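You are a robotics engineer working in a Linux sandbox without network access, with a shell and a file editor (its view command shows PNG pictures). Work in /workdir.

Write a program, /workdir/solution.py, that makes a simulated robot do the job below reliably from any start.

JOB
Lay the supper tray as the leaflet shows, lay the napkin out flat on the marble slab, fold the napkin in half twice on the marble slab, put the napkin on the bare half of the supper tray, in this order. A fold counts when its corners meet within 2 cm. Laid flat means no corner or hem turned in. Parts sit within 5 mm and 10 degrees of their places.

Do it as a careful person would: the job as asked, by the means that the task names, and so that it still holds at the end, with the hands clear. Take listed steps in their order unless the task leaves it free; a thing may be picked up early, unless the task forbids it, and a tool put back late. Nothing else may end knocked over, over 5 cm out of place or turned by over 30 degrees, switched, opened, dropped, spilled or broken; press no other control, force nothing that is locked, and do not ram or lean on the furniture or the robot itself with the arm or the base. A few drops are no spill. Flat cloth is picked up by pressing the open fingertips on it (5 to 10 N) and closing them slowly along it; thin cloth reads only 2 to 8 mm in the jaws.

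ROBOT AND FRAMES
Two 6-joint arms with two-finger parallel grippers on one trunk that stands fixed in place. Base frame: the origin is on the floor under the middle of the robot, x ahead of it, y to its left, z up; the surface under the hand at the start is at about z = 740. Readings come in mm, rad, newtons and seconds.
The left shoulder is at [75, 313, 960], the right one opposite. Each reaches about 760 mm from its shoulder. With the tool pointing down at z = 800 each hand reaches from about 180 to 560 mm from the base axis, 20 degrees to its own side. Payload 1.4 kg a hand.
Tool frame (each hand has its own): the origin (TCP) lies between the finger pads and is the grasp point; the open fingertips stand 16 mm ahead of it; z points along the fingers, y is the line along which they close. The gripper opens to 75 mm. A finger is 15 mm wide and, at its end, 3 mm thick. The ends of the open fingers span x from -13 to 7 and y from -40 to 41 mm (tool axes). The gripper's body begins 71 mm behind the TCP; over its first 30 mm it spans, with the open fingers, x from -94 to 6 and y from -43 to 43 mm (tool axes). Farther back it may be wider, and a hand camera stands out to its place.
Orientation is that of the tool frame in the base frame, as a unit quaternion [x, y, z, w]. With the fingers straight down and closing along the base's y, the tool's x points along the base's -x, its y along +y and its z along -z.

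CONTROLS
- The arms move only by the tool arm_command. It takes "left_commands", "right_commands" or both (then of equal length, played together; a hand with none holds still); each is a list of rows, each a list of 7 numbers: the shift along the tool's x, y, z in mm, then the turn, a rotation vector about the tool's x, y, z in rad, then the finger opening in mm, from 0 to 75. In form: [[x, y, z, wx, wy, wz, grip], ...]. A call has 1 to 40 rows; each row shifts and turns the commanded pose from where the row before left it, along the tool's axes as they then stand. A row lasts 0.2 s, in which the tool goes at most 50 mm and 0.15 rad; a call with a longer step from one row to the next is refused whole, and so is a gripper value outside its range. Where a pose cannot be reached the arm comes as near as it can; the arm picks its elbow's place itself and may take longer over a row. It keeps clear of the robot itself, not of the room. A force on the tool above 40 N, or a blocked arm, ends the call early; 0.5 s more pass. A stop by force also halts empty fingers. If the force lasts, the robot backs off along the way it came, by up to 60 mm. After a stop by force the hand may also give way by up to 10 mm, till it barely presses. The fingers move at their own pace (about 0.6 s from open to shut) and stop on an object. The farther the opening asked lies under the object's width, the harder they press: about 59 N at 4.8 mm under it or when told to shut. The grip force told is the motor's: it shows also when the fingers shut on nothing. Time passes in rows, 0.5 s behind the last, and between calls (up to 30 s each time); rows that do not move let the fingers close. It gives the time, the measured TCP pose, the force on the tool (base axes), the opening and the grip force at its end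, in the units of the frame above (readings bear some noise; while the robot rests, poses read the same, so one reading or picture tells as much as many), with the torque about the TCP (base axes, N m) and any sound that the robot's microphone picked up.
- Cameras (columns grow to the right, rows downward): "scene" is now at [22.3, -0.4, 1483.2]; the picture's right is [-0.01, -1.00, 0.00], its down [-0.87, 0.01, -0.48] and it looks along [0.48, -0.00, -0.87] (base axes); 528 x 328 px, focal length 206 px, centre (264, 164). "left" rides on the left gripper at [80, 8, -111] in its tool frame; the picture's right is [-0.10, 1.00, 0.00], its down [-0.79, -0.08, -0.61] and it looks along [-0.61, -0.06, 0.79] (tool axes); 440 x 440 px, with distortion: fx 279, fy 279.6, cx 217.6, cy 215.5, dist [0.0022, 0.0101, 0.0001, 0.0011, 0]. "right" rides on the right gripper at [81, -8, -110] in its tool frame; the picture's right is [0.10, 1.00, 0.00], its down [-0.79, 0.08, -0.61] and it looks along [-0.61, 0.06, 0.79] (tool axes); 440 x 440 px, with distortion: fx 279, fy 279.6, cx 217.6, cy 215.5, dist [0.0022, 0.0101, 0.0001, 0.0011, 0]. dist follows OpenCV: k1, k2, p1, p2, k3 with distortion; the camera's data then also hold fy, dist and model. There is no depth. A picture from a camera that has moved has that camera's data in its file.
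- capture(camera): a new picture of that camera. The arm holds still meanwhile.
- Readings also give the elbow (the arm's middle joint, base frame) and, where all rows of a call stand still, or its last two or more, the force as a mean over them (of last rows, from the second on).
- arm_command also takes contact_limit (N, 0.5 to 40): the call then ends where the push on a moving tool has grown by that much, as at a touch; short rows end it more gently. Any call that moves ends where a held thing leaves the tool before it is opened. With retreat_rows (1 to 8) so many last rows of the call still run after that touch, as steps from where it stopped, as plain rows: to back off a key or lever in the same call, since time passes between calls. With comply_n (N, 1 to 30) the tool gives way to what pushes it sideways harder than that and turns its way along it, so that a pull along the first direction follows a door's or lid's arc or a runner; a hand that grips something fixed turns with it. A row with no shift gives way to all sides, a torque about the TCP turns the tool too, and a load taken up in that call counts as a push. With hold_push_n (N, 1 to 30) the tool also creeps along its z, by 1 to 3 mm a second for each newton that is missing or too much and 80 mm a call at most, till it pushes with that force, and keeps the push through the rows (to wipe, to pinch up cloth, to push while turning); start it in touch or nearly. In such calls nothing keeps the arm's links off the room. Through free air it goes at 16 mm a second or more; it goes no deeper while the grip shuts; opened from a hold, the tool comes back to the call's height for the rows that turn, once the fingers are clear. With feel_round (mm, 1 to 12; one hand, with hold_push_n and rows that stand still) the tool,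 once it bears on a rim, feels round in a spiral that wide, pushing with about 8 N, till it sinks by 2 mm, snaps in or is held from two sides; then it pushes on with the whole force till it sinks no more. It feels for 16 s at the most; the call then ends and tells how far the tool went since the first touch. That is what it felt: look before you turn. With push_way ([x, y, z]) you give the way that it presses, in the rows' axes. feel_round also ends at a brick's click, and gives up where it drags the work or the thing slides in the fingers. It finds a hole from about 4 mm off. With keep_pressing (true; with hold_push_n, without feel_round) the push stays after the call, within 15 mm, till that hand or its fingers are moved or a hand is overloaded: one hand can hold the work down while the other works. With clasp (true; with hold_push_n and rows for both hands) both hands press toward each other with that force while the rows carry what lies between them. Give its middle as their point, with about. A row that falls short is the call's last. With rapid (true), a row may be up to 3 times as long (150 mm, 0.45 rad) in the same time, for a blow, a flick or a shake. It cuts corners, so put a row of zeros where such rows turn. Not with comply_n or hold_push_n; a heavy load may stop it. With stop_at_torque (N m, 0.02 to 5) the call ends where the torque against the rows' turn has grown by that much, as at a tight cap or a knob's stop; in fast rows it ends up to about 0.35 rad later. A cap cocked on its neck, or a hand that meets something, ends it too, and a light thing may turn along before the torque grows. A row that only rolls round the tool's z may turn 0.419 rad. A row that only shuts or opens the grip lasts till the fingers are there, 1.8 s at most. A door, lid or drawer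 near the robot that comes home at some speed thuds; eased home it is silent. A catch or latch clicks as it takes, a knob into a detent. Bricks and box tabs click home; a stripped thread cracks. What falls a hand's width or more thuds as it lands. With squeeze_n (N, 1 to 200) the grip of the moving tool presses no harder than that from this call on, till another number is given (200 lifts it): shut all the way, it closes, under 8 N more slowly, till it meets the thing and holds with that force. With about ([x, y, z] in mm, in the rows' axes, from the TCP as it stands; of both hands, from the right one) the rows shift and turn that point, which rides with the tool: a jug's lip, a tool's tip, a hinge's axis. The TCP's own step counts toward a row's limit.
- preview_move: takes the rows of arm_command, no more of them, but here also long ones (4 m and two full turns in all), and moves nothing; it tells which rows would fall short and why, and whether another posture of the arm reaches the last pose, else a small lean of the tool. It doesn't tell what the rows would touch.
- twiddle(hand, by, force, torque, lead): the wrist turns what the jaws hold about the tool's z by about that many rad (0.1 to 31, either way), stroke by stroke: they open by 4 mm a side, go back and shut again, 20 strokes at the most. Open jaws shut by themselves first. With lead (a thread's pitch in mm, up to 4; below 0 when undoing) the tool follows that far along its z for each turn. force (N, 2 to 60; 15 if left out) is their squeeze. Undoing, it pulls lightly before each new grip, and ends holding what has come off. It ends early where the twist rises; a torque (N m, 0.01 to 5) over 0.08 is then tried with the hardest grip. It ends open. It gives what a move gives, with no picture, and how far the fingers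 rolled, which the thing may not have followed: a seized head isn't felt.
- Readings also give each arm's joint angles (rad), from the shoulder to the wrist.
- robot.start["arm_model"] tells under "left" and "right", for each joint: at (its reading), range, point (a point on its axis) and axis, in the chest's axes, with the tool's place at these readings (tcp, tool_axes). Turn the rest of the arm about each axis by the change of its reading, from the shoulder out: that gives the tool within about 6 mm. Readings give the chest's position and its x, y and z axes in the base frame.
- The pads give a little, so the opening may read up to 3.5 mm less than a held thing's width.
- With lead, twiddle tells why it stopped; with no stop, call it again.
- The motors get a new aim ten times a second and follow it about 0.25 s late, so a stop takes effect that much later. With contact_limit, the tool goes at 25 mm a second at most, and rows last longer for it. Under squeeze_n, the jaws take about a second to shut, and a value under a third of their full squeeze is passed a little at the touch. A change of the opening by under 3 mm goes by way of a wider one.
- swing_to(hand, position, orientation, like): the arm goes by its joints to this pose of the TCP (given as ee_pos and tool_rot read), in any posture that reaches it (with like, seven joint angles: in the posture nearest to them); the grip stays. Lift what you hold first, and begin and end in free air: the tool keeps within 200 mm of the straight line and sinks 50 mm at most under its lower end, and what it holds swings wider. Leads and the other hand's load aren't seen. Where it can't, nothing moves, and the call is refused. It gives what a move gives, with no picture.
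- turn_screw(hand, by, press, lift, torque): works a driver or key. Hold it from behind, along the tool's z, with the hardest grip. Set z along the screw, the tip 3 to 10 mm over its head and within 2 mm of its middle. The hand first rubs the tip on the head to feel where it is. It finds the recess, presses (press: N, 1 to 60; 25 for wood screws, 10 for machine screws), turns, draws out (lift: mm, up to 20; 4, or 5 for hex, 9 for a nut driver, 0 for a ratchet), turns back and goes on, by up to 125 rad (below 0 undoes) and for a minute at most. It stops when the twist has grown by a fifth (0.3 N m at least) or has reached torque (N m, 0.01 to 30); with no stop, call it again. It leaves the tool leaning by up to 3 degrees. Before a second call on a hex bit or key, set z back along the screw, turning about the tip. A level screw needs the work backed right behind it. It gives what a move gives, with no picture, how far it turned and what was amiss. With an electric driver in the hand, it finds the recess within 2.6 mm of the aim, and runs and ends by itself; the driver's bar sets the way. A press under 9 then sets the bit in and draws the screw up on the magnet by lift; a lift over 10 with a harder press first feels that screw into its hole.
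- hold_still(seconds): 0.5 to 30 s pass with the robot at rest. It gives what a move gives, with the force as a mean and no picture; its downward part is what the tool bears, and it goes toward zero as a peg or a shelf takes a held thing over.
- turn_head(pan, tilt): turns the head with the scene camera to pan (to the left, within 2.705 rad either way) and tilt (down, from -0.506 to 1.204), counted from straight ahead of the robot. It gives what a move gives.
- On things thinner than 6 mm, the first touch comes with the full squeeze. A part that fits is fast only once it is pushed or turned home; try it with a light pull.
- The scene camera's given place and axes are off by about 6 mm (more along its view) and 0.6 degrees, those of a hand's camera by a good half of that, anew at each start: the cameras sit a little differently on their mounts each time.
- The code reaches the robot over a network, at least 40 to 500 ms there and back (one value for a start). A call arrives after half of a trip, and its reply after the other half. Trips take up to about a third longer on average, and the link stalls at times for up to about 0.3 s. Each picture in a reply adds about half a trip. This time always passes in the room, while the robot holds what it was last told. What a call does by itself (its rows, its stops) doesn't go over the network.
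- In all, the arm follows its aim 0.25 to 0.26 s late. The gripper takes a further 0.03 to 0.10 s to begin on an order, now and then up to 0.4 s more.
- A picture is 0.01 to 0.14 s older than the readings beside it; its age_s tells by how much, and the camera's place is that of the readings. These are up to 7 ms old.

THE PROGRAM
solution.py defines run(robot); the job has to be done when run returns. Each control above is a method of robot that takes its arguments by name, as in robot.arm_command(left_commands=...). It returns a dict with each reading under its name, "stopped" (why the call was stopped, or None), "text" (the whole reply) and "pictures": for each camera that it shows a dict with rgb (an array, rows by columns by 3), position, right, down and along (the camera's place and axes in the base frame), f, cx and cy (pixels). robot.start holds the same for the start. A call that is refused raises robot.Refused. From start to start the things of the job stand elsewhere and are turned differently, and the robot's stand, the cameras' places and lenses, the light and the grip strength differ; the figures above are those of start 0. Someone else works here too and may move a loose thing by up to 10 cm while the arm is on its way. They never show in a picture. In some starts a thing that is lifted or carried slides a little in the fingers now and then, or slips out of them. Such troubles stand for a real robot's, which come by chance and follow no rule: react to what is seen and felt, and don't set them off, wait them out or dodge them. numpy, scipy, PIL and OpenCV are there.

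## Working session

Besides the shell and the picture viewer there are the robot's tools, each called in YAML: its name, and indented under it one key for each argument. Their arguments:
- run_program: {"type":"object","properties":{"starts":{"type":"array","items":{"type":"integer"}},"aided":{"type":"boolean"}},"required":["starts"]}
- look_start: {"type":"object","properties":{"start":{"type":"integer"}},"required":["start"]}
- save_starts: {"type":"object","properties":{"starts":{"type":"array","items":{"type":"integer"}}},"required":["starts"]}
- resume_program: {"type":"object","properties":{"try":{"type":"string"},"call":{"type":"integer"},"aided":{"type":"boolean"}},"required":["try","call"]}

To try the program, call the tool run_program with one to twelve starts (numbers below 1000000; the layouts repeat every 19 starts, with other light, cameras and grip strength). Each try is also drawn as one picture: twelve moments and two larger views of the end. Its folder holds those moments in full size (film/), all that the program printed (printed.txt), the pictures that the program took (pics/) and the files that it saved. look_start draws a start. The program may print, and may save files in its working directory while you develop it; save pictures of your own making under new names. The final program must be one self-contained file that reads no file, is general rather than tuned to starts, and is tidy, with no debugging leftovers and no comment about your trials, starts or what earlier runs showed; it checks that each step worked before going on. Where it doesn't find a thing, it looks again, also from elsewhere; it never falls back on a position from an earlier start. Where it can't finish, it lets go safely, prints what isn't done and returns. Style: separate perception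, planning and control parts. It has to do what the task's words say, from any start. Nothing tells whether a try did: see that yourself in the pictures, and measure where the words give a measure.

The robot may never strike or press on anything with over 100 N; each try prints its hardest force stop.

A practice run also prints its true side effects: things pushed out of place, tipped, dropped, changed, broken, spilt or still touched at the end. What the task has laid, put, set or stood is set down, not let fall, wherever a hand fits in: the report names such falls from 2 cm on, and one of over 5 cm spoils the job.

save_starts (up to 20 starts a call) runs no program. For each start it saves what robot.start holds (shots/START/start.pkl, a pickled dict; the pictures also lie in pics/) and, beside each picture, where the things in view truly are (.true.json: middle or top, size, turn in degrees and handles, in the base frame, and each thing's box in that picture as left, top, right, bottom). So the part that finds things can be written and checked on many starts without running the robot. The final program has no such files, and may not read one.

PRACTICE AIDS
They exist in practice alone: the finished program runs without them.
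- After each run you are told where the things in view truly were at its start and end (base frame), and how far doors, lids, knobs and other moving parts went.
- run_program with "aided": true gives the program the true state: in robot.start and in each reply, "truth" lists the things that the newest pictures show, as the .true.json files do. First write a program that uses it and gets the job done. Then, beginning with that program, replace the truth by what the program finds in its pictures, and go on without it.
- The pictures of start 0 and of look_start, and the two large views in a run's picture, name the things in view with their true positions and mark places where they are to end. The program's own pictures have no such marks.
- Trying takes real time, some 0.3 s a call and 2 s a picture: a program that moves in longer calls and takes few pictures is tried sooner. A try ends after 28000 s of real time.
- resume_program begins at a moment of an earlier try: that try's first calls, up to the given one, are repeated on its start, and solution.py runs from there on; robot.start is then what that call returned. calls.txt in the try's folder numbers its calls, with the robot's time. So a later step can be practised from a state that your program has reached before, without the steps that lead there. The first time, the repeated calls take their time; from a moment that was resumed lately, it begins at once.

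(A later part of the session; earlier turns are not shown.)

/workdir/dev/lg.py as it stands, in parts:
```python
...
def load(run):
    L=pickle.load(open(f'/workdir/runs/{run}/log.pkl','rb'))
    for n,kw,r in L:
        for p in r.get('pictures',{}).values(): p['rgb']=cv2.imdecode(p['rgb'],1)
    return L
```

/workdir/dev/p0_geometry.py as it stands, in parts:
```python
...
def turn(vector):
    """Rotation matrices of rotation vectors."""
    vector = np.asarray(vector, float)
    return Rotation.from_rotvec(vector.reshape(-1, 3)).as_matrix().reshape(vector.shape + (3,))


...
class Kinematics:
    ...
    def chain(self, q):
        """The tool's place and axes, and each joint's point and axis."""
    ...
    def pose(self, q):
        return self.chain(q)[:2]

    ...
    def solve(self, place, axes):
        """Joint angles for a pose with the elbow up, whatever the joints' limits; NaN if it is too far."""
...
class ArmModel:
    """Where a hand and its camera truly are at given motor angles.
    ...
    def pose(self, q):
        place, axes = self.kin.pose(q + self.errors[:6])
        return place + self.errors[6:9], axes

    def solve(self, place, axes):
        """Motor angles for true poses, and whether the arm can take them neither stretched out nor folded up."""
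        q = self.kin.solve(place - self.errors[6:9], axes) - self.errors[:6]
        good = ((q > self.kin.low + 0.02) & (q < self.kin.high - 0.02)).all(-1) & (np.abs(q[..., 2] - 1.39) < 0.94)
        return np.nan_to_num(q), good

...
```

```bash
cd /workdir; cat dev/p4_planning.py dev/p5_clothplan.py dev/p6_control.py
```

```text
# ======================================================================================
# Planning: paths
# ======================================================================================

class Trouble(Exception):
    """A step could not be done as planned."""


PLATFORM = Box([0, 0, 818], [158, 488, 42])     # the robot's own deck, with a margin
ARM_GAP = 20.0                                  # the robot keeps its links this far apart


def clearance(middles, radii, solids):
    """Least distance from each set of balls to any of the solids."""
    return np.min([(solid.distance(middles) - radii).min(-1) for solid in solids] + [np.full(middles.shape[:-2], 99.0)], 0)


def gap_between(first, first_radii, second, second_radii):
    return (norm(first[..., :, None, :] - second[..., None, :, :]) - first_radii[:, None] - second_radii).min((-1, -2))


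def arm_clearance(model, q, opening, solids):
    """Room around the arm; only the fingers may come down to the table."""
    middles, radii = model.balls(q, opening)
    rest, hand = slice(FINGER_BALLS.stop - 6, None), slice(FINGER_BALLS.stop - 6, HAND_BALLS.stop)
    own = gap_between(middles[..., hand, :], radii[hand], middles[..., UPPER_ARM_BALLS, :], radii[UPPER_ARM_BALLS])
    table = (middles[..., rest, 2] - radii[rest]).min(-1) - TABLE_Z
    around = clearance(middles[..., :-2, :], radii[:-2], [PLATFORM, *solids])
    return np.minimum(np.minimum(own - ARM_GAP + 5, table), around)


def arm_solid(model, q, opening):
    middles, radii = model.balls(q, opening)
    return Balls(middles, radii + ARM_GAP - 5)


def pose_line(start, end, step):
    """Poses along a straight line; the steps are measured at the fingertips."""
    tips = [place + axes @ TIPS for place, axes in (start, end)]
    spin = turn_vector(start[1].T @ end[1])
    count = int(max(norm(tips[1] - tips[0]), 150 * norm(spin)) / step) + 1
    share = np.arange(1, count + 1)[:, None] / count
    axes = start[1] @ turn(spin * share)
    return tips[0] + (tips[1] - tips[0]) * share - axes @ TIPS, axes


def straight_path(model, q, poses, step):
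    path = [q]
    for pose in poses:
        more, good = model.solve(*pose_line(model.pose(path[-1]), pose, step))
        if not good[-1] or good.mean() < 0.6:
            raise Trouble("a straight move is out of reach")
        path += list(more[good])
    return path[1:]


def joint_path(model, stops, step):
    path = []
    for start, end in zip(stops, stops[1:]):
        places, axes = model.pose(np.linspace(start, end, 6))
        spins = turn_vector(np.swapaxes(axes[:-1], 1, 2) @ axes[1:])
        length = 5 * max(norm(np.diff(places, axis=0)).max(), 330 * norm(spins).max())
        path += list(np.linspace(start, end, int(length / step) + 2)[1:])


def free_path(model, start, end, room, step, margin=12.0):
    """A path that keeps the margin, by way of higher poses if need be. room(q) gives the clearance."""
    ends, axes = model.pose(np.array([start, end]))
    limits = room(np.array([start, end])) - 1.5

    def free(q):
        needed = (limits + 0.1 * norm(model.pose(q)[0][:, None] - ends)).min(1)
        return room(q) >= np.minimum(margin, needed)

    if limits[1] < -8:
        raise Trouble("the goal of a move is taken up")
    if free(joint_path(model, [start, end], 15)).all():
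        return list(joint_path(model, [start, end], step))
    which, up, back = combinations([0, 1], [0, 40, 90, 150], [0, 50, 110])
    raised = ends[which] + np.outer(up, UP) - back[:, None] * way(model.kin.bearing(ends[which])), axes[which]
    bearing, radius, roll = combinations(np.radians(np.arange(-100, 101, 20)), [260, 360], [-1.3, 0, 1.3])
    high = at_height(model.kin.base + radius[:, None] * way(bearing), 970), tool_axes(bearing + roll)
    q, good = model.solve(*[np.concatenate(part) for part in zip(raised, high)])
    stops = np.vstack([start, end, q[good][free(q[good])]])
    lengths = np.abs((stops[:, None] - stops) * [1.3, 1.3, 1, 1, 1, 1]).max(-1) + 0.05
    checked = set()
    for _ in range(400):
        before = dijkstra(lengths, indices=1, return_predecessors=True)[1]
        if before[0] < 0:
            break
        route = [0]
        while route[-1] != 1:
            route.append(before[route[-1]])
        for a, b in set(zip(route, route[1:])) - checked:
            if not free(joint_path(model, stops[[a, b]], 15)).all():
                lengths[a, b] = lengths[b, a] = 0
                break
            checked.add((a, b))
        else:
            return list(joint_path(model, stops[route], step))
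    raise Trouble("no free path")


# ======================================================================================
# Planning: hands on the cloth
# ======================================================================================

PINCH_OPENING = 36.0
PINCH_HOVER = 75.0


def pinch_options(model, point, solids, back=None, weight=1.0, dip=0.0):
    """Costs and motor angles (hovering, touching) of the ways to pinch a point, best first.

    back is the wanted heading of the pleat that the fingers raise."""
    yaw, tilt = combinations(back + np.radians(np.arange(-180, 180, 7.5)), np.radians(np.arange(-21, 50, 7.0)))
    axes = (about(way(back + wrap(yaw - back, np.pi)), -dip) @ tool_axes(yaw, tilt))[:, None]
    q, good = model.solve(point + np.outer([PINCH_HOVER, 0, -14], UP) - axes @ TIPS, axes)
    cost = np.abs(tilt) + 0.15 * q[:, 1, 5] ** 2 + (0 if back is None else weight * np.abs(wrap(yaw - back, np.pi)))
    q, cost = q[good.all(1), :2], cost[good.all(1)]
    cost = cost + np.where(arm_clearance(model, q, PINCH_OPENING, solids).min(1) > 5, 0, np.inf)
    order = np.argsort(cost)[:np.isfinite(cost).sum()]
    return cost[order], q[order]


def best_together(models, options):
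    """The cheapest of each arm's options such that the arms stay well apart; None if there is none."""
    if not all(len(cost) for cost, _ in options):
        return None
    if len(models) == 1:
        return [options[0][1][0]]
    coarse = np.r_[0, 1, 28:30, 30:39:2, 39:42, 44:55]
    (first, radii), (second, _) = [model.balls(q[:150], PINCH_OPENING) for model, (_, q) in zip(models, options)]
    first, second, radii = first[..., coarse, :], second[..., coarse, :], radii[coarse]
    costs = options[0][0][:150, None] + options[1][0][:150]
    order, best, choice = np.argsort(costs, axis=None), np.inf, None
    for start in range(0, len(order), 300):
        a, b = np.unravel_index(order[start:start + 300], costs.shape)
        if costs[a[0], b[0]] >= best:
            break
        spare = gap_between(first[a], radii, second[b], radii).min(1) - ARM_GAP
        total = costs[a, b] + np.where(spare > 6, np.maximum(30 - spare, 0) / 60, np.inf)
        if total.min() < best:
            best, choice = total.min(), [options[0][1][a[total.argmin()]], options[1][1][b[total.argmin()]]]
    return choice


def plan_pinches(models, points, backs, solids, weight=1.0, dip=0.0):
    options = [pinch_options(model, point, solids, back, weight, dip) for model, point, back in zip(models, points, backs)]
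    found = best_together(models, options)
    if not found:
        raise Trouble("the napkin can't be reached there")
    return found


def plan_carry(models, starts, stations, solids, step):
    """Paths that take the fingertips through stations (a point and a wanted yaw for each hand), leaning as needed."""
    twist, lean, aside = combinations(np.radians(np.arange(-90, 91, 10.0)), np.radians(np.arange(-14, 78, 7.0)),
                                      np.radians([-20.0, 0, 20]))
    paths = [[q] for q in starts]
    for station in stations:
        options = []
        for model, path, (point, yaw) in zip(models, paths, station):
            place, before = model.pose(path[-1])
            bearing = model.kin.bearing(point)
            axes = about(way(bearing), aside) @ about(way(bearing - np.pi / 2), lean) @ tool_axes(yaw + twist)
            spin = turn_vector(before.T @ axes)
            share = np.array([[1 / 3], [2 / 3], [1.0]])
            axes = before @ turn(spin[:, None] * share)
            tips = place + before @ TIPS
            q, good = model.solve(tips + (point - tips) * share - axes @ TIPS, axes)
            cost = np.abs(twist) + 0.6 * np.hypot(lean, aside) + 0.3 * norm(spin) + 2 * np.maximum(0.75 - q[:, -1, 2], 0)
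            q, cost = q[good.all(1)], cost[good.all(1)]
            cost = cost + np.where(arm_clearance(model, q, PINCH_OPENING, solids).min(1) > 4, 0, np.inf)
            order = np.argsort(cost)[:np.isfinite(cost).sum()]
            options.append((cost[order], q[order]))
        found = best_together(models, options)
        if not found:
            raise Trouble("the napkin can't be carried that way")
        ends = [q[-1] for q in found]
        lines = [np.array([path[-1], *straight_path(model, path[-1], [model.pose(end)], step)])
                 for model, path, end in zip(models, paths, ends)]
        shares = np.linspace(0, 1, max(map(len, lines)))[1:]
        for path, line in zip(paths, lines):
            path += list(np.array([np.interp(shares, np.linspace(0, 1, len(line)), joint) for joint in line.T]).T)
    return [path[1:] for path in paths]


# ======================================================================================
# Control: one arm
# ======================================================================================

class Arm:
    """Moves one arm along paths of motor angles, making up for the joints' friction."""

    def __init__(self, robot, side):
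        self.robot, self.side, self.model = robot, side, ArmModel(robot.start, side)
        self.friction = np.radians([0.4, 1.3, 1.1, 1.2, 0.9, 1.2])    # how far each joint trails its command
        self.q, self.lag = self.model.kin.at, np.zeros(6)
        self.commanded, self.grip = None, 75.0
        self.read(robot.start)
        self.aim = self.q

    def read(self, reply, path=()):
        for q in [*path, np.array(reply[f"{self.side}_joint angles"])[JOINTS]]:
            self.lag, self.q = np.clip(self.lag + q - self.q, -ArmModel.BACKLASH, ArmModel.BACKLASH), q
        self.opening = reply[f"{self.side}_opening"]
        self.force = np.array(reply.get(f"{self.side}_mean force", reply[f"{self.side}_wrist_force"]))
        self.stopped = reply.get("stopped")

    def pose(self):
        return self.model.pose(self.q - self.lag)

    def look(self):
        picture = self.robot.capture(camera=self.side)["pictures"][self.side]
        return View(picture, self.model, self.q - self.lag, self.opening)

    def sync(self):
        """Sets the commanded pose, which is unknown at the start and after a stop, to the measured one."""
        kin = self.model.kin
        self.aim = np.clip(self.q, kin.low, kin.high)
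        place, axes = self.commanded = kin.pose(self.aim)
        try:
            self.read(self.robot.swing_to(hand=self.side, position=place.tolist(),
                                          orientation=Rotation.from_matrix(axes).as_quat().tolist(),
                                          like=np.insert(self.aim, 2, 0.0).tolist()))
            return True
        except self.robot.Refused:
            return False

    def rows(self, commands, grips):
        rows = []
        for q, grip in zip(commands, grips):
            (start, start_axes), (end, end_axes) = self.commanded, self.model.kin.pose(q)
            spin = turn_vector(start_axes.T @ end_axes)
            count = int(max(np.linalg.norm(end - start) / 49, np.linalg.norm(spin) / 0.147)) + 1
            for step in range(count):
                shift = (start_axes @ turn(spin * step / count)).T @ (end - start) / count
                rows.append([*shift.tolist(), *(spin / count).tolist(), float(grip)])
            self.commanded = end, end_axes
        return rows

    def leading(self, path):
        """Commands for a path: each joint's command leads by its friction, and rests at the end."""
        commands, side = [], np.zeros(6)
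        for before, q in zip([self.q, *path], path):
            side = np.clip(side + (q - before) / 0.003, -1, 1)
            commands.append(q + 0.85 * side * self.friction)
        return commands + [commands[-1], path[-1]]

    def send(self, commands, grips=None, **options):
        return drive({self: commands}, grips, lead=False, **options)

    def follow(self, path, grips=None, **options):
        return drive({self: path}, grips, **options)

    def settle(self, tolerance=1.2, tries=4):
        """Nudges the joints until the hand is at its aim."""
        lead = np.full(6, 0.7)
        for _ in range(tries):
            if np.linalg.norm(self.model.pose(self.aim)[0] - self.pose()[0]) < tolerance:
                break
            before, miss = self.q, self.aim - self.q + self.lag
            side = np.sign(miss) * (np.abs(miss) > [0.0012, 0.0012, 0.0015, 0.002, 0.003, 0.008])
            self.send([self.aim + side * (lead * self.friction + ArmModel.BACKLASH)] * 2 + [self.aim])
            left = (self.aim - self.q + self.lag) * side
            lead = np.clip(lead + np.where(np.abs(self.q - before) < 0.0012, 0.2 * np.abs(side), left / self.friction), 0.3, 2)
        return np.linalg.norm(self.model.pose(self.aim)[0] - self.pose()[0])


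def drive(paths, grips=None, lead=True, **options):
    """Plays equally long paths on one arm or both; tells whether they ran to their end."""
    rows, known = {}, {}
    for arm, path in paths.items():
        known[arm] = arm.commanded is not None or arm.sync()
        commands = np.clip(arm.leading(path) if lead else path, arm.model.kin.low, arm.model.kin.high)
        openings = np.atleast_1d(arm.grip if grips is None else grips)
        rows[arm] = arm.rows(commands, np.pad(openings, (0, len(commands) - len(openings)), "edge"))
        arm.grip, arm.aim = float(openings[-1]), path[-1]
    length = max(map(len, rows.values()))
    for arm in rows:
        rows[arm] += [[0.0] * 6 + [arm.grip]] * (length - len(rows[arm]))
    done = True
    for first in range(0, length, 40):
        reply = arm.robot.arm_command(**{f"{a.side}_commands": rows[a][first:first + 40] for a in rows}, **options)
        for arm, path in paths.items():
            arm.read(reply, path[:-1] if lead else ())
            if reply["stopped"] or f"{arm.side} hand out of reach" in reply["text"]:
                arm.aim, known[arm], done = arm.q, False, False
        if not done:
            break
    for arm in paths:
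        if not known[arm]:
            arm.commanded = None
    return done
```

```bash
cd /workdir; cat dev/x_base.py dev/x_clothlib.py dev/x_lib2.py dev/x_cloth.py dev/devlog.py
```

```text
ARMS={};SOL=[]
SURVEY={'right':[(45,300,985,0,0,75),(30,400,930,60,0,75),(60,380,985,-20,15,0),(75,380,960,-70,0,75),(55,330,930,20,-8,0),(15,280,985,40,0,75),(0,260,985,0,0,75)],
 'left':[(70,250,985,0,0,0),(60,400,985,-10,12,0),(45,400,950,-75,0,75),(30,250,985,0,0,0),(15,380,985,0,15,0),(-5,400,930,70,0,75),(-25,250,985,0,0,0),(-45,400,950,50,0,75),(-25,340,890,0,-15,75),(10,330,990,-60,0,75)]}
def polar(arm,b,r,z,roll,tilt):
    b=np.radians(b);return at_height(arm.model.kin.base+r*way(b),z),tool_axes(b+np.radians(roll),np.radians(tilt))
def route(arm,q,others,step=40):
    sol=SOL+[arm_solid(o.model,oq,o.opening) for o,oq in others.items() if o is not arm]+[Box([400,0,740],[900,1500,55])]
    return free_path(arm.model,arm.aim,q,lambda q:arm_clearance(arm.model,q,arm.grip,sol),step)
def travel(arm,q,grip=None,step=40):
    ok=arm.follow(route(arm,q,{o:o.q for o in ARMS.values()},step),grip)
    if not ok: P('short',arm.side,arm.stopped)
    return ok
def goto(arm,p,R,grip=None,step=40):
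    q,g=arm.model.solve(np.array(p,float),R)
    if not g: P('unreachable',p); return False
    return travel(arm,q,grip,step)
def P(*a):
    print(DEV.calls(),*a,file=open('out.txt','a'))
def survey(robot):
    A={s:Arm(robot,s) for s in('left','right')}; ARMS.update(A); cal=Calibration([a.model for a in A.values()])
    goto(A['left'],*polar(A['left'],*SURVEY['left'][0][:5]),0)
    for s,poses in SURVEY.items():
        a=A[s];W=[]
        for ps in poses:
            goto(a,*polar(a,*ps[:5]),ps[5]); W.append(a.look()); cal.add(W[-1])
        cal.tips[s]=find_fingertips([w for w in W if w.opening>70])
    P('cal',cal.solve(),len(cal.pairs))
    DEV.note('models',**{s:dict(errors=a.model.errors) for s,a in A.items()})
    for a in A.values(): P(np.degrees(a.model.errors[:6]),a.model.errors[6:12])
    return A
def truth(): return {t['name']:t for t in DEV.truth}
def begin(robot,resume=None):
    if robot.start['time_s']<1: return survey(robot)
    import pickle
    now=robot.start;Lg=pickle.load(open(f'/workdir/runs/{resume}/log.pkl','rb'));robot.start=Lg[0][2]
    for s in('left','right'):
        a=ARMS[s]=Arm(robot,s);a.read(now);a.aim=a.q;a.grip=a.opening if a.opening>4 else 0.
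        a.model.errors=[kw for n,kw,r in Lg if n=='note:models'][-1][s]['errors']
    TR.update({t['name']:t for t in Lg[0][2]['truth']})
    return ARMS
TR={}
def truth():
    TR.update({t['name']:t for t in DEV.truth or []});return TR

def tips(a):
    p,R=a.model.pose(a.aim);return p+R@TIPS
def real(a):
    p,R=a.pose();return p+R@TIPS
def yaw_of(a):
    return heading(a.model.pose(a.aim)[1][:,1])-np.pi/2
def shift(arms,d,step):
    paths={}
    for a,dd in zip(arms,np.broadcast_to(d,(len(arms),3))):
        p,R=a.model.pose(a.aim);paths[a]=straight_path(a.model,a.aim,[(p+dd,R)],step)
    return drive(paths)
def pinch(arms,pts,backs,opening=36,depth=8,weight=1.,dip=0):
    qs=plan_pinches([a.model for a in arms],pts,backs,SOL,weight,dip/opening)
    G={a:q[0] for a,q in zip(arms,qs)};order=arms
    if len(arms)==2:
        try: route(arms[1],G[arms[1]],G)
        except Trouble: goto(arms[0],*polar(arms[0],20,330,960,0,0));order=arms[::-1]
    for a in order: travel(a,G[a],opening)
    shift(arms,-UP*(PINCH_HOVER-20),25);todo=list(arms)
    for k in range(3):
        shift(todo,-UP*12,8)
        for a in todo: a.settle(1.5,3)
        shift(todo,-UP*(8+depth),8)
        for a,p in zip(arms,pts):
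            if a in todo: pp,RR=a.pose();P('pressed',a.side,'yaw',np.degrees(yaw_of(a)).round(),'tilt',np.degrees(np.arcsin(-RR[2,0])).round(),pp+RR@TIPS-p,a.force)
        drive({a:[a.aim]*9 for a in todo},np.linspace(opening,0,8)[1:],lead=False);shift(todo,UP*(20+depth),10);P('shut',[a.opening for a in arms])
        todo=[a for a in todo if a.opening<.5]
        if not todo: return
        drive({a:[a.aim]*3 for a in todo},opening,lead=False)
    raise Trouble('no pinch')
def carry(arms,stations,step):
    paths=plan_carry([a.model for a in arms],[a.aim for a in arms],stations,SOL,step)
    ok=drive(dict(zip(arms,paths)));P('carried',ok,[a.opening for a in arms],np.array([(a.pose()[0]-a.model.pose(a.aim)[0]) for a in arms]).ravel())
def release(arms,op=36):
    drive({a:[a.aim]*3 for a in arms},[op/3,op*2/3,op],lead=False)
    carry(arms,[[(tips(a)+UP*h,yaw_of(a)) for a in arms] for h in (30,80)],20)
def overview(a,slab,dy=-35):
    p=np.array([max(300,slab[0]-120),slab[1]+dy,975])
    for t in (-.2,-.15,-.1,-.05,0,.05,.1):
        if a.model.solve(p,tool_axes(0,t))[1]: break
    goto(a,p,tool_axes(0,t),0);v=a.look();n=truth()['napkin'];P('nap',(np.array(n['own_corners'])-slab).ravel(),{k:v for k,v in n.items() if k not in('name','centre','own_corners')})
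    DEV.note('view',place=v.place,axes=v.axes,mid=slab+[0,dy+35,0])
    return np.array(n['own_corners'])
class X:
    def __init__(s,robot,resume):
        truth();A=begin(robot,resume);s.L,s.R=s.both=[A['left'],A['right']];s.robot=robot
        s.tray=tray=np.array(truth()['supper tray']['centre']); s.slab=slab=at_height(tray+[15,330,0],740)
        SOL[:]=[Box(tray,[170,115,12]),Box(tray+[125,0,30],[35,105,48]),Box(slab+[310,0,130],[5,330,150],about([0,1,0],.47))]
        s.mid=at_height([max(slab[0]-45,403),slab[1]-20],740)
    def look(s,dy=-35):
        goto(s.R,*polar(s.R,10,280,980,0,0));s.C=overview(s.L,s.slab,dy);return s.C
    def two(s,a,b,v=0.):
        C=s.C;s.u=u=heading(C[a]-C[b])-np.pi/2;k=np.sign((C.mean(0)-C[a])@way(u));s.v=v
        hem(s.both,[at_height(C[i]-j*12*way(u+np.pi/2),740) for i,j in zip((a,b),(1,-1))],[k*way(u+j*v) for j in(-.3,1)])
        s.Y=[yaw_of(a)-u for a in s.both];s.half=norm(tips(s.L)-tips(s.R))/2;s.c=(tips(s.L)+tips(s.R))/2;s.k=k
    def st(s,c,u=0):
        return [(c+k*s.half*way(u+np.pi/2),y+u) for k,y in zip((1,-1),s.Y)]
    def lay(s):
        u=wrap(s.u);m=s.mid;c=at_height(s.c+s.k*70*way(u),880)
        carry(s.both,[s.st(c,u),s.st(at_height((c+m)/2,980),u*.6),s.st(m+[20,0,285],u*.2),s.st(m+[80,0,295])],25)
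        for i in range(6):
            g=norm(real(s.L)-real(s.R))/2;P('half',s.half,g,s.L.force,s.R.force)
            if s.half-g>5 or s.half>=126: break
            d=min(8,126-s.half);s.half+=d;carry(s.both,[s.st(m+[80,0,295])],6)
        s.half=min(s.half,g-1)
        carry(s.both,[s.st(m+[180,0,290])],15)
        carry(s.both,[s.st(m+[x,0,z]) for x,z in((178,266),(115,242),(30,158),(-50,78),(-116,9))],15)
        sweep(s.both,[-1,0,0])

def ticket():
    import os
    for n in range(99):
        try: os.mkdir(f'/workdir/tmp/lock{n}');return n
        except FileExistsError: pass

def cors(): return at_height(np.array(truth()['napkin']['own_corners']),740)
def plog(t): P(t,np.array(truth()['napkin']['own_corners']).ravel().astype(int),truth()['napkin']['lies_open'],truth()['napkin']['top_z'])
def hem(arms,pts,ws,inner=20,op=32,depth=14,dip=1.):
    pinch(arms,[p+(inner-op/2)*w for p,w in zip(pts,ws)],[heading(w)+np.pi/2 for w in ws],op,depth,3,dip)
def moves(arms,ds,step=12):
    t=[at_height(tips(a),740) for a in arms];y=[yaw_of(a) for a in arms]
    carry(arms,[[(p+d,yy) for p,yy in zip(t,y)] for d in ds],step)
def untuck(x,a,b,dist=50):
    C=cors();c=C[(a+1)%4]+C[a-1]-C[a-2];e=unit(C[b]-c);w=np.cross(UP,e);w*=np.sign((C.mean(0)-c)@w)
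    hem([x.L],[c+dist*e],[w]);moves([x.L],[-25*w-15*e+32*UP]);plog('up')
    moves([x.L],[-22*w-12*e+22*UP,0*w+10*e+10*UP,5*w+15*e+3*UP],6);x.L.look();plog('in');moves([x.L],[-22*w-4*e+3*UP],6);release([x.L]);plog('untucked')
def fold1(x):
    C=cors();o=np.argsort(C[:,0]);n=sorted(o[:2],key=lambda i:-C[i,1]);f=sorted(o[2:],key=lambda i:-C[i,1])
    e=unit(C[n[0]]-C[n[1]]);w=np.cross(e,UP)
    hem(x.both,[C[n[0]]-12*e,C[n[1]]+12*e],[w,w]);plog('held');Y=[yaw_of(a) for a in x.both];t0=np.array([at_height(tips(a),740) for a in x.both]);half=norm(t0[0]-t0[1])/2-2
    def goal():
        C=cors();e=unit(C[f[0]]-C[f[1]]);w=np.cross(e,UP);return np.array([C[f].mean(0)+k*half*e-20*w for k in(1,-1)])
    def go(seq):
        g=goal();carry(x.both,[list(zip(t0+(g-t0)*t+UP*z,Y)) for t,z in seq],12);plog('fold')
    go(((.12,35),(.3,85),(.5,130)));go(((.65,112),(.8,78),(.9,45)));x.L.look();x.R.look();go(((.96,22),(1,9)))
    sweep(x.both,w);plog('fold1')
def fold2(x,off):
    C=cors();L=x.L;o=np.argsort(C[:,1]);a,b=o[2:],o[:2]
    w=unit(C[b].mean(0)-C[a].mean(0));e=np.cross(w,UP)
    hem([L],[C[a].mean(0)+off*e],[w],26,40);y=yaw_of(L);t0=at_height(tips(L),740);plog('held');L.look()
    def go(seq):
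        g=cors()[b].mean(0)+off*e-18*w;carry([L],[[(t0+(g-t0)*t+UP*z,y)] for t,z in seq],12);plog('fold');L.look()
    go(((.12,35),(.3,85),(.5,130)));go(((.65,114),(.8,82),(.9,50)));go(((.96,28),(1,14)))
    release([L]);plog('fold2')
def transfer(x,off):
    C=cors();L=x.L;w=np.array([0,1.,0]);p=C.mean(0)+[-off,0,0]
    hem([L],[p],[w],30,50);plog('held');L.look();y=yaw_of(L);t0=at_height(tips(L),740)
    g=at_height(x.tray+[-64+70-off,-70+20,0],748)
    carry([L],[[(q,y)] for q in (t0+[0,0,70],t0+[-20,-30,160],g+[0,120,150])],15);plog('hang');L.look();x.robot.capture(camera='scene')
    SOL.pop(0);carry([L],[[(q,y)] for q in (g+[0,115,125],g+[0,50,65],g+[0,0,12])],12);plog('laid')
    release([L]);plog('end')

def sweep(arms,w):
    w=np.array(w,float);drive({a:[a.aim] for a in arms},12,lead=False);z=tips(arms[0])[2]-740
    moves(arms,[14*w+(z+2)*UP,28*w+(z+8)*UP,28*w+50*UP,15*w+85*UP],8)
def fold1b(x):
    C=cors();o=np.argsort(C[:,1]);l,r=C[o[2:]].mean(0),C[o[:2]].mean(0);e=unit(l-r);w=np.cross(e,UP)
    hem(x.both,[l-12*e,r+12*e],[w,w],25,50,20,0);plog('held')
    moves(x.both,[UP*100,UP*155+30*w,UP*150+60*w]);plog('hang');moves(x.both,[UP*128+60*w,UP*100+5*w,UP*9-85*w]);sweep(x.both,-w);plog('fold1')
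def fix(x):
    for a in range(4):
        C=cors();sh=[norm(C[a]-C[b]) for b in(a-1,(a+1)%4)];P('sides',a,sh)
        if max(sh)<268 and C[a,0]>C[:,0].mean():
            b=max((a-1)%4,(a+1)%4,key=lambda b:C[b,0]);untuck(x,a,b,40)
def trial(x,side,v):
    C=cors();L=x.L;o=np.argsort(side*C[:,1]);a,b=o[2:],o[:2]
    w=unit(C[b].mean(0)-C[a].mean(0));e=np.cross(w,UP)*side
    p=C[a].mean(0);p=p+w*((C[a]-p)@w).min()+e*(((C[a]-p)@e).max()+18)
    plog('trial');hem([L],[p],[w],*v);moves([L],[UP*60+30*w]);P('RESULT',v,np.array(truth()['napkin']['own_corners'])[a,2],L.opening);L.look()
    moves([L],[UP*8]);sweep([L],-w)

def run(robot):
    n=ticket();x=X(robot,None);L=x.L;x.look();P('variant',n)
    p=x.slab+[0,55,0];pinch([L],[p],[np.radians(-75)],depth=12);y=yaw_of(L)
    carry([L],[[(p+d,y)] for d in np.array([[10,5,30],[100,60,30],[105,62,10]])],15);release([L]);x.look()
    x.two(3,2,.35);x.lay();x.look()
    x.two(1,2);x.lay();x.look();fix(x)
    (fold1b if n%3==2 else fold1)(x);x.look()
    V=[(24,38,16,3),(24,38,26,5),(46,60,22,4),(55,50,24,0)]
    for k,side in enumerate((1,-1)): trial(x,side,V[(n+k*(1+n//4))%4])


# ---- development wrapper
import pickle as _pk, time as _tm, traceback as _tb
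class _Logged:
    def __init__(s, robot):
        s._r = robot; s.log = []; s.Refused = robot.Refused
        s.start = robot.start; s._add('start', {}, robot.start); s.truth = robot.start.get('truth')
    def _add(s, name, kw, r):
        d = dict(r); d.pop('text', None) if not r.get('stopped') and 'out of reach' not in r.get('text','') else None
        d['pictures'] = {c: dict(p, rgb=cv2.imencode('.png', np.ascontiguousarray(p['rgb']))[1]) for c, p in r.get('pictures', {}).items()}
        s.log.append((name, kw, d))
        if r.get('truth'): s.truth = r['truth']
    def note(s, name, **kw):
        s.log.append(('note:' + name, kw, {}))
    def calls(s):
        return sum(1 for l in s.log if not l[0].startswith('note') and l[0] != 'start')
    def __getattr__(s, name):
        def call(**kw):
            r = getattr(s._r, name)(**kw); s._add(name, kw, r); return r
        return call
_run = run
def run(robot):
    np.set_printoptions(precision=1, suppress=True, linewidth=170)
    w = _Logged(robot); t = _tm.time(); globals()['DEV'] = w
    try: _run(w)
    except Exception as e: print('CRASH', repr(e)[:100]); print(_tb.format_exc(), file=open('out.txt', 'a'))
    finally:
        _pk.dump(w.log, open('log.pkl', 'wb')); print('real time', round(_tm.time() - t), 'cpu', round(_tm.process_time()))
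```

View /workdir/start0/pics/000_scene.png

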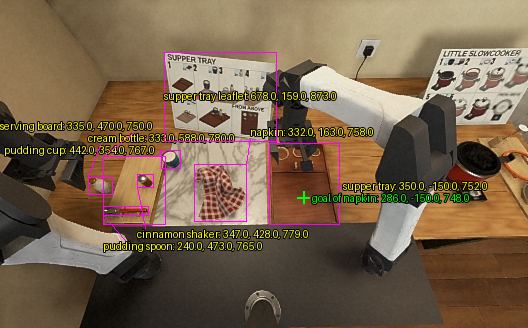

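```bash
cd /workdir; ls runs | tr '\n' ' '; cat runs/017_start17/out.txt | cut -c1-260; cat runs/017_start27/out.txt | grep nap | cut -c1-260; cat runs/017_start8/out.txt | grep nap | cut -c1-260; cat dev/ov.py dev/pv.py dev/lg.py mont.py dev/fake.py
```

```text
002_start1 003_start0 004_start0 004_start11 004_start12 004_start6 006_start11 006_start15 007_start10 007_start14 008_start10 008_start3 009_start10 009_start3 010_start10 010_start3 011_start10 011_start4 011_start9 012_start10 012_start13 012_start14 012_start17 012_start27 012_start29 012_start32 012_start36 012_start7 012_start8 013_start10 014_start10 015_start10 016_start10 017_start10 017_start13 017_start17 017_start27 017_start29 017_start32 017_start7 017_start8 37 cal 0.17994405239593497 2435
37 [ 0.3 -0.1 -0.2 -2.1  2.2 -0.4] [-11.5  -1.9  -1.4   1.8  -2.    1.6]
37 [ 0.1  0.2 -0.1  1.5 -0.8 -2.1] [ 7.6  2.4 -2.8  4.1  4.8 -3.9]
40 nap [ -12.   61.    1.   -2.  -64.    1.  -68. -119.    1. -145.   29.    1.] {'corners': [[255.0, 209.0, 741.0], [307.0, 74.0, 741.0], [469.0, 150.0, 761.0], [459.0, 241.0, 741.0]], 'top_z': 800.0, 'lies_open': 0.32}
40 variant 3
46 pressed left yaw -75.0 tilt -0.0 [-0.1  2.6 -1.8] [-3.6  0.5  7.6]
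48 shut [1.9]
49 carried True [1.9] [ 1.6 -1.9  3.5]
51 carried True [36.1] [ -0.7  -0.7 -10.4]
54 nap [ 118.  154.    2.   84.  -39.    1.    0. -118.    8.  -56.  102.    2.] {'corners': [[354.0, 285.0, 754.0], [415.0, 62.0, 748.0], [543.0, 190.0, 756.0], [539.0, 332.0, 756.0]], 'top_z': 790.0, 'lies_open': 0.4}
63 pressed left yaw -82.0 tilt -0.0 [-0.7 -0.  -1.9] [-3.8 -0.5 11.4]
63 pressed right yaw -56.0 tilt -7.0 [ 1.3  0.  -0.2] [-2.1 -2.1  4.9]
65 shut [1.5, 1.1]
66 carried True [1.5, 1.1] [-5.7 -0.6 -4.7 -3.   0.2  2.4]
66 half 100.92535417065123 100.77183623064826 [-2.8  0.3 -2.6] [1.3 1.3 1.2]
67 carried True [1.5, 1.1] [ -2.9   0.1  -4.7  -4.1   2.4 -10.8]
67 half 108.92535417065123 108.05014302618031 [-1.4 -0.2 -1.6] [-0.4  0.1 -1.6]
68 carried True [1.5, 1.1] [-1.3 -1.7 -3.4 -3.3  2.1 -9.7]
68 half 116.92535417065123 115.2769640891261 [0.1 0.2 0.1] [1.9 2.1 0.7]
69 carried True [1.5, 1.1] [ 0.4 -2.9 -2.4 -3.2  3.7 -9.1]
69 half 124.92535417065123 121.84227319462545 [ 1.5 -0.6  0.4] [ 1.5  1.2 -0.2]
70 carried True [1.5, 1.1] [ 0.5 -3.1 -2.4 -3.1  4.9 -9. ]
70 half 126.0 122.175077350694 [ 2.3 -0.6  0.3] [-0.5  1.9 -0.7]
71 carried True [1.5, 1.1] [-4.2 -2.1 -1.8 -8.   2.7 -1.2]
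72 carried True [1.5, 1.1] [ 0.4  0.3 -0.   4.2  2.2  2.5]
74 carried True [11.8, 12.2] [-0.2 -0.4 -2.  -2.4  1.7 -5.9]
77 nap [ 136.  154.    1.  148. -135.    1. -147. -148.    5. -146.  136.    1.] {'corners': [[269.0, 316.0, 741.0], [268.0, 32.0, 745.0], [563.0, 45.0, 741.0], [551.0, 334.0, 741.0]], 'top_z': 755.0, 'lies_open': 0.97}
85 pressed left yaw 3.0 tilt 28.0 [1.7 0.7 6.4] [ 0.9 -0.3  1.3]
85 pressed right yaw -185.0 tilt -7.0 [-0.4 -1.   7.9] [-0.2  0.9  0.2]
88 shut [0.0, 0.0]
97 pressed left yaw 3.0 tilt 28.0 [-1.1  0.2  1.3] [-2.6  1.4  6.4]
97 pressed right yaw -185.0 tilt -7.0 [-1.1 -2.4 13.9] [-1.4  0.7  3.1]
100 shut [0.0, 0.0]
106 pressed left yaw 3.0 tilt 28.0 [ 2.4 -1.2  2.2] [-5.3  3.5  8.1]
106 pressed right yaw -184.0 tilt -7.0 [-1.4 -3.2 41.2] [0.2 0.2 0.9]
109 shut [0.8, 0.0]
Traceback (most recent call last):
  File "solution.py", line 955, in run
    try: _run(w)
         ~~~~^^^
  File "solution.py", line 926, in run
    x.two(1,2);x.lay();x.look();fix(x)
    ~~~~~^^^^^
  File "solution.py", line 843, in two
    hem(s.both,[at_height(C[i]-j*12*way(u+np.pi/2),740) for i,j in zip((a,b),(1,-1))],[k*way(u+j*v) for j in(-.3,1)])
    ~~~^^^^^^^^^^^^^^^^^^^^^^^^^^^^^^^^^^^^^^^^^^^^^^^^^^^^^^^^^^^^^^^^^^^^^^^^^^^^^^^^^^^^^^^^^^^^^^^^^^^^^^^^^^^^^^
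  File "solution.py", line 868, in hem
    pinch(arms,[p+(inner-op/2)*w for p,w in zip(pts,ws)],[heading(w)+np.pi/2 for w in ws],op,depth,3,dip)
    ~~~~~^^^^^^^^^^^^^^^^^^^^^^^^^^^^^^^^^^^^^^^^^^^^^^^^^^^^^^^^^^^^^^^^^^^^^^^^^^^^^^^^^^^^^^^^^^^^^^^^
  File "solution.py", line 819, in pinch
    raise Trouble('no pinch')
<run_path>.Trouble: no pinch

40 nap [ -12.   61.    1.   -2.  -64.    1.  -68. -119.    1. -145.   29.    1.] {'corners': [[205.0, 159.0, 741.0], [257.0, 24.0, 741.0], [419.0, 100.0, 761.0], [409.0, 191.0, 741.0]], 'top_z': 800.0, 'lies_open': 0.32}
54 nap [ 144.  147.    4.   74.  -46.    1.  -17. -121.    8.  -51.   97.   10.] {'corners': [[311.0, 247.0, 753.0], [348.0, 9.0, 748.0], [484.0, 132.0, 755.0], [509.0, 277.0, 744.0]], 'top_z': 788.0, 'lies_open': 0.43}
77 nap [ 186.  163.    1.  197. -125.    1.  -96. -137.    3.  -95.  132.    1.] {'corners': [[262.0, 262.0, 751.0], [269.0, -7.0, 743.0], [562.0, 5.0, 741.0], [551.0, 293.0, 741.0]], 'top_z': 753.0, 'lies_open': 0.96}
40 nap [ -12.   61.    1.   -2.  -64.    1.  -68. -119.    1. -145.   29.    1.] {'corners': [[205.0, 159.0, 741.0], [257.0, 24.0, 741.0], [419.0, 100.0, 761.0], [409.0, 191.0, 741.0]], 'top_z': 800.0, 'lies_open': 0.32}
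55 nap [  94.  132.    1.   71.  -48.    1.  -21. -117.    8.  -37.  120.    1.] {'corners': [[336.0, 21.0, 741.0], [368.0, 23.0, 741.0], [488.0, 261.0, 747.0], [314.0, 253.0, 741.0]], 'top_z': 790.0, 'lies_open': 0.42}
95 nap [ 181.  157.    1.  202. -130.    1.  -89. -151.   11.  -91.  129.    1.] {'corners': [[274.0, 259.0, 741.0], [276.0, -21.0, 751.0], [567.0, 0.0, 741.0], [546.0, 287.0, 741.0]], 'top_z': 754.0, 'lies_open': 0.95}
import sys; sys.path.insert(0,'/workdir/dev')
from ba import *
out=[]
for run in sys.argv[1:]:
    L=load(run)
    for i,(n,kw,r) in enumerate(L):
        if n=='note:view':
            r=L[i-1][2];T={t['name']:t for t in r['truth']};p=list(r['pictures'].values())[0]
            slab=kw['mid']
            s=1.5;o=ortho(p,kw['place'],kw['axes'],slab[0]+230,slab[1]+230,306,306,s)[0].copy()
            for k,c in enumerate(T['napkin']['own_corners']):
                xy=(int((slab[1]+230-c[1])/s),int((slab[0]+230-c[0])/s));cv2.circle(o,xy,2,(0,255,0),-1);cv2.putText(o,str(k),xy,0,.4,(0,255,0))
            out.append(o)
while len(out)%6: out.append(out[0]*0)
cv2.imwrite('tmp/a.png',np.vstack([np.hstack(out[i:i+6]) for i in range(0,len(out),6)])[...,::-1])
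# pv.py RUN cols size first last : hand pictures of a run -> tmp/a.png
import sys;sys.path.insert(0,'/workdir/dev')
from lg import *
run,cols,size=sys.argv[1],int(sys.argv[2]),int(sys.argv[3])
c=[l for l in load(run) if not l[0].startswith('note')]
sel=[]
for a in sys.argv[4:]:
    lo,hi=(a.split('-')*2)[:2];sel+=range(int(lo),min(int(hi)+1,len(c)))
out=[]
for i in sel or range(1,len(c)):
    if c[i][0]=='capture':
        p=cv2.resize(list(c[i][2]['pictures'].values())[0]['rgb'][:370,35:405],(size,size),interpolation=cv2.INTER_AREA);cv2.putText(p,str(i),(3,14),0,.5,(0,255,0));out.append(p)
while len(out)%cols: out.append(out[0]*0)
cv2.imwrite('/workdir/tmp/a.png',np.vstack([np.hstack(out[i:i+cols]) for i in range(0,len(out),cols)])[...,::-1])
import pickle,cv2,numpy as np
np.set_printoptions(precision=2,suppress=True,linewidth=170)
def load(run):
    L=pickle.load(open(f'/workdir/runs/{run}/log.pkl','rb'))
    for n,kw,r in L:
        for p in r.get('pictures',{}).values(): p['rgb']=cv2.imdecode(p['rgb'],1)
    return L
#!/usr/bin/env python3
import sys,cv2,numpy as np,os
# usage: mont.py cols scale files...
cols=int(sys.argv[1]);sc=float(sys.argv[2]);ims=[]
for f in sys.argv[3:]:
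    im=cv2.imread(f); im=cv2.resize(im,None,fx=sc,fy=sc,interpolation=cv2.INTER_AREA if sc<1 else cv2.INTER_CUBIC)
    cv2.putText(im,os.path.basename(f)[:-4],(3,im.shape[0]-5),0,0.45,(0,255,0),1); ims.append(im)
h=max(i.shape[0] for i in ims);w=max(i.shape[1] for i in ims)
out=np.zeros((h*((len(ims)+cols-1)//cols),w*min(cols,len(ims)),3),np.uint8)
for k,i in enumerate(ims): out[k//cols*h:k//cols*h+i.shape[0],k%cols*w:k%cols*w+i.shape[1]]=i
cv2.imwrite('/workdir/tmp/a.png',out)
# kinematic stand-in for dry runs of the planning code
import sys,pickle,json,glob,numpy as np,os
sys.path.insert(0,'/workdir');import solution as S
from scipy.spatial.transform import Rotation
class Fake:
    class Refused(Exception):pass
    def __init__(s,n):
        s.start=pickle.load(open(f'/workdir/shots/{n}/start.pkl','rb'))
        s.start['truth']=sum([json.load(open(f))['things'] for f in glob.glob(f'/workdir/shots/{n}/pics/*.true.json')],[])
        s.k={h:S.Kinematics(s.start,h) for h in('left','right')};s.p={h:s.k[h].pose(s.k[h].at) for h in s.k};s.r=dict(s.start);s.t=0
    def rep(s):
        for h in s.k: s.r[h+'_joint angles']=np.insert(s.k[h].solve(*s.p[h]),2,0)
        return dict(s.r,pictures={})
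    def swing_to(s,hand,position,orientation,like=None): s.p[hand]=np.array(position),Rotation.from_quat(orientation).as_matrix();return s.rep()
    def arm_command(s,**kw):
        for h in s.k:
            for r in kw.get(h+'_commands',[]):
                p,R=s.p[h];s.p[h]=p+R@r[:3],R@S.turn(r[3:6]);s.r[h+'_opening']=max(r[6],1.5)
        return s.rep()
    def capture(s,camera): return s.start
    def hold_still(s,seconds): return s.rep()
S.Calibration.solve=lambda s:0;S.Calibration.add=lambda s,v:0
if os.environ.get("FLAT"):
    _t=S.truth
    def truth():
        T=_t();c=np.array(T["supper tray"]["centre"])+[15,330,0]
        T["napkin"]=dict(T["napkin"],own_corners=c+np.array(eval(os.environ["FLAT"])));return T
    S.truth=truth
os.chdir('/workdir/tmp')
for n in sys.argv[1:]:
    open('out.txt','w');S.run(Fake(int(n)));print(''.join(l for l in open('out.txt') if 'press' in l or 'unre' in l))
os.system('rm -rf /workdir/tmp/lock*')
```

```bash
cd /workdir; cat > dev/stiff.py <<'E'
import sys,pickle,glob;sys.path.insert(0,'/workdir')
import numpy as np,solution as S
from scipy.spatial.transform import Rotation as Ro
np.set_printoptions(precision=2,suppress=True,linewidth=170)
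D=[];PIN=[]
for run in sorted(glob.glob('runs/017*')+glob.glob('runs/012*')):
    L=pickle.load(open(run+'/log.pkl','rb'));M={s:S.ArmModel(L[0][2],s) for s in('left','right')};cmd={}
    er=[kw for n,kw,r in L if n=='note:models'][-1]
    for s in M: M[s].errors=er[s]['errors']
    prev=None
    for n,kw,r in L:
        if n=='swing_to': cmd[kw['hand']]=np.array(kw['position']),Ro.from_quat(kw['orientation']).as_matrix()
        if n=='arm_command':
            for s in M:
                rows=kw.get(s+'_commands')
                if not rows or s not in cmd: continue
                for w in rows: p,R=cmd[s];cmd[s]=p+R@w[:3],R@S.turn(w[3:6])
                if r['stopped'] or 'text' in r: del cmd[s];continue
                k=M[s].kin;q=np.array(r[s+'_joint angles'])[S.JOINTS];qc=k.solve(*cmd[s]);p,R,pts,ax=k.chain(q)
                F=np.array(r[s+'_wrist_force']);T=np.array(r[s+'_wrist_torque'])
                tau=np.cross(ax,(p-pts)/1000)@F+ax@T;D.append(np.r_[qc-q,tau])
                if rows[-1][6]==0 and rows[0][6]>15 and np.abs(np.array(rows)[:,:6]).max()<1e-6:
                    o=[]
                    for rr in (prev,r):
                        pp,RR=M[s].pose(np.array(rr[s+'_joint angles'])[S.JOINTS]);o+=[np.degrees(RR[2,1]),(pp+RR@S.TIPS)[2]-740,rr[s+'_wrist_force'][2]]
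                    nap=[t for t in r.get('truth',[]) if t['name']=='napkin']
                    sg=np.sign((np.array(nap[0]['centre'])-pp)[:2]@RR[:2,1]) if nap else 0
                    o[0]*=sg;o[3]*=sg
                    PIN.append((run[5:],s[0],round(prev[s+'_opening']),np.array(o).round(1),r[s+'_opening']))
            prev=r
D=np.array(D)
for j in range(6):
    a=np.polyfit(D[:,j],D[:,6+j],1);print(j,a,np.std(D[:,6+j]-np.polyval(a,D[:,j])),np.std(D[:,6+j]))
for p in PIN:
    if p[0][:3]=='017' and p[2]==32 and p[0][-2:] in('17','27','t8','13'): print(*p)
E
python3 dev/stiff.py
```

```text
0 [-23.73   0.04] 0.2486456404963628 0.25801816522683974
1 [-27.11  -0.04] 0.5660142143597381 0.6541550085377235
2 [-37.48  -0.03] 0.5936343065579051 0.6588124429356178
3 [-9.89  0.08] 0.4963387621316342 0.5114033166883034
4 [-7.28 -0.01] 0.10749240197693037 0.11832189107132221
5 [-5.37  0.  ] 0.0750192805014137 0.08116359904869955
017_start13 l 32 [1.7 0.4 9.8 3.1 1.  7.4] 1.6
017_start13 r 32 [2.2 0.3 5.3 3.8 1.  4. ] 1.8
017_start13 r 32 [ 1.9 33.5  0.7  2.  34.   0.3] 0.0
017_start13 r 32 [ 2.  43.7  1.8  2.2 44.6  1.1] 0.0
017_start13 r 32 [ 2.1 62.4  2.2  2.2 62.   0.6] 0.0
017_start17 l 32 [ 1.6 -1.2 11.4  2.1 -1.6  9. ] 1.5
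017_start17 r 32 [2.  0.8 4.9 2.9 1.5 4.3] 7.2
017_start17 r 32 [1.8 8.5 0.2 1.9 9.3 0.7] 0.0
017_start17 r 32 [ 1.6 13.1  3.1  1.6 13.1  0.1] 0.0
017_start17 r 32 [ 1.4 41.7  0.9  1.5 42.1  0.5] 0.0
017_start27 l 32 [ 1.2 -2.8 15.1  2.5 -2.8 11.7] 8.1
017_start27 r 32 [ 1.8 -2.3  7.4  2.4 -1.9  5.4] 1.2
017_start27 r 32 [ 1.7 57.9  1.8  1.7 58.1 -0.3] 0.0
017_start27 r 32 [ 1.3 66.   2.   1.4 66.3  0.2] 0.0
017_start27 r 32 [ 0.9 67.7  0.5  0.9 67.7  0.4] 0.0
017_start8 l 32 [ 1.2 -2.8 12.6  2.1 -3.6  9.5] 0.0
017_start8 r 32 [ 1.7 -1.6  7.5  0.1 -2.3  7. ] 1.5
017_start8 l 32 [ 1.2 -3.4 13.9  1.9 -3.5 10.7] 0.0
017_start8 l 32 [ 1.3 -3.8 11.6  2.9 -3.4  9.3] 2.1
017_start8 l 32 [1.7 5.7 0.8 1.6 6.6 0.4] 0.0
017_start8 r 32 [2.6 0.2 0.9 2.7 0.3 0.3] 0.0
017_start8 l 32 [1.5 5.3 1.9 1.5 5.4 0.4] 0.0
017_start8 r 32 [2.7 0.  0.  2.7 0.  0.9] 0.0
```

```bash
cd /workdir; cat > tmp/t.py <<'E'
import pickle,glob,re,collections
for run in sorted(glob.glob('runs/017*')):
    L=[l for l in pickle.load(open(run+'/log.pkl','rb')) if not l[0].startswith('note')]
    k=0
    for i,(n,kw,r) in enumerate(L):
        if 'text' in r and i>40:
            k+=1
            if k<3: print(run,i,r['stopped'],[l for l in r['text'].split('\n') if 'reach' in l or 'stop' in l][0][:300])
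    print(run,k)
E
python3 tmp/t.py; cat >> dev/stiff.py <<'E'
import cv2
im=np.full((300,1200,3),255,np.uint8)
for j in range(6):
    sx=np.abs(D[:,j]).max();sy=np.percentile(np.abs(D[:,6+j]),99.8);print(j,np.degrees(sx),sy)
    for x,y in D[:,[j,6+j]]: cv2.circle(im,(int(200*j+100+x/.07*95),int(150-y/sy*140)),1,(0,0,0),-1)
cv2.imwrite('tmp/a.png',im)
E
python3 dev/stiff.py | tail -6; grep -h -B2 shut runs/017_start{10,32,7}/out.txt | cut -c1-90 | grep -v '^--' | awk '$1>70' | head -50
```

```text
runs/017_start10 0
runs/017_start13 80 None right hand out of reach, approached as far as the arm can: row 3 (row 3: the arm would meet the robot's body; short by 13.0 mm and 0.0 rad)
runs/017_start13 82 None right hand out of reach, approached as far as the arm can: row 1 (row 1: the arm would meet the robot's body; short by 13.0 mm and 0.017 rad)
runs/017_start13 5
runs/017_start17 85 None right hand out of reach, approached as far as the arm can: row 1 (row 1: the arm would meet the robot's body; short by 16.0 mm and 0.017 rad)
runs/017_start17 97 None right hand out of reach, approached as far as the arm can: row 3 (row 3: the arm would meet the robot's body; short by 5.0 mm and 0.0 rad)
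runs/017_start17 4
runs/017_start27 80 None right hand out of reach, approached as far as the arm can: row 1 (row 1: the arm would meet the robot's body; short by 5.0 mm and 0.0 rad)
runs/017_start27 82 None right hand out of reach, approached as far as the arm can: row 1 (row 1: the arm would meet the robot's body; short by 14.0 mm and 0.017 rad)
runs/017_start27 4
runs/017_start29 62 stopped in row 3 (left hand): the force on the tool passed its limit at 40 N (the readings are from after the stop); the commanded pose is now the measured one stops so far: 1, the hardest at 40 N
runs/017_start29 83 None right hand out of reach, approached as far as the arm can: row 2 (row 2: the arm would meet the robot's body; short by 15.0 mm and 0.0 rad)
runs/017_start29 5
runs/017_start32 0
runs/017_start7 48 stopped in row 6 (left hand): the held thing left the tool; the commanded pose is now the measured one stopped in row 6 (left hand): the held thing left the tool; the commanded pose is now the measured one
runs/017_start7 1
runs/017_start8 107 stopped in row 6 (right hand): the held thing left the tool; the commanded pose is now the measured one stopped in row 6 (right hand): the held thing left the tool; the commanded pose is now the measured one
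runs/017_start8 1
0 1.0441067748493338 1.103951557193652
1 2.819541295411669 3.1679374049545395
2 2.5820390980114465 2.371079601821517
3 3.3163310740277088 2.0462034821815434
4 3.3228574252849774 0.623065930681832
5 1.1018531054085887 0.30662500369663875
86 pressed left yaw 2.0 tilt 22.0 [ 4.  -0.1 -0.1] [-4.1  1.3  4.4]
86 pressed right yaw -185.0 tilt -15.0 [3.1 1.9 1.2] [-0.6 -1.7  4.6]
88 shut [0.0, 1.0]
94 pressed left yaw 2.0 tilt 23.0 [ 5.8 -0.2  1.7] [-2.2  0.9  4.9]
96 shut [0.0, 1.0]
102 pressed left yaw 2.0 tilt 22.0 [ 5.6 -0.1  0.6] [-0.6 -0.5  4.2]
104 shut [0.0, 1.0]
90 pressed left yaw -8.0 tilt 28.0 [ 0.4 -0.3  1.3] [-6.3  1.8  9.4]
90 pressed right yaw -188.0 tilt -7.0 [-0.6  2.3  1.8] [-3.1 -5.9  5.9]
92 shut [0.0, 1.6]
98 pressed left yaw -8.0 tilt 28.0 [-0.7  0.1  0.7] [-5.5  2.4 10.8]
100 shut [1.8, 1.6]
119 pressed left yaw 79.0 tilt 0.0 [ 0.9 -1.5 -1.6] [-2.6 -1.1  9.7]
119 pressed right yaw 79.0 tilt 30.0 [3.5 8.  2.5] [-2.3 -1.6  5.9]
121 shut [1.8, 0.0]
127 pressed right yaw 79.0 tilt 30.0 [3.9 8.2 2.2] [-0.3  0.   5.5]
129 shut [1.8, 0.0]
135 pressed right yaw 79.0 tilt 28.0 [-1.1  0.6  1.5] [-3.1 -3.8  7. ]
137 shut [1.8, 0.0]
```

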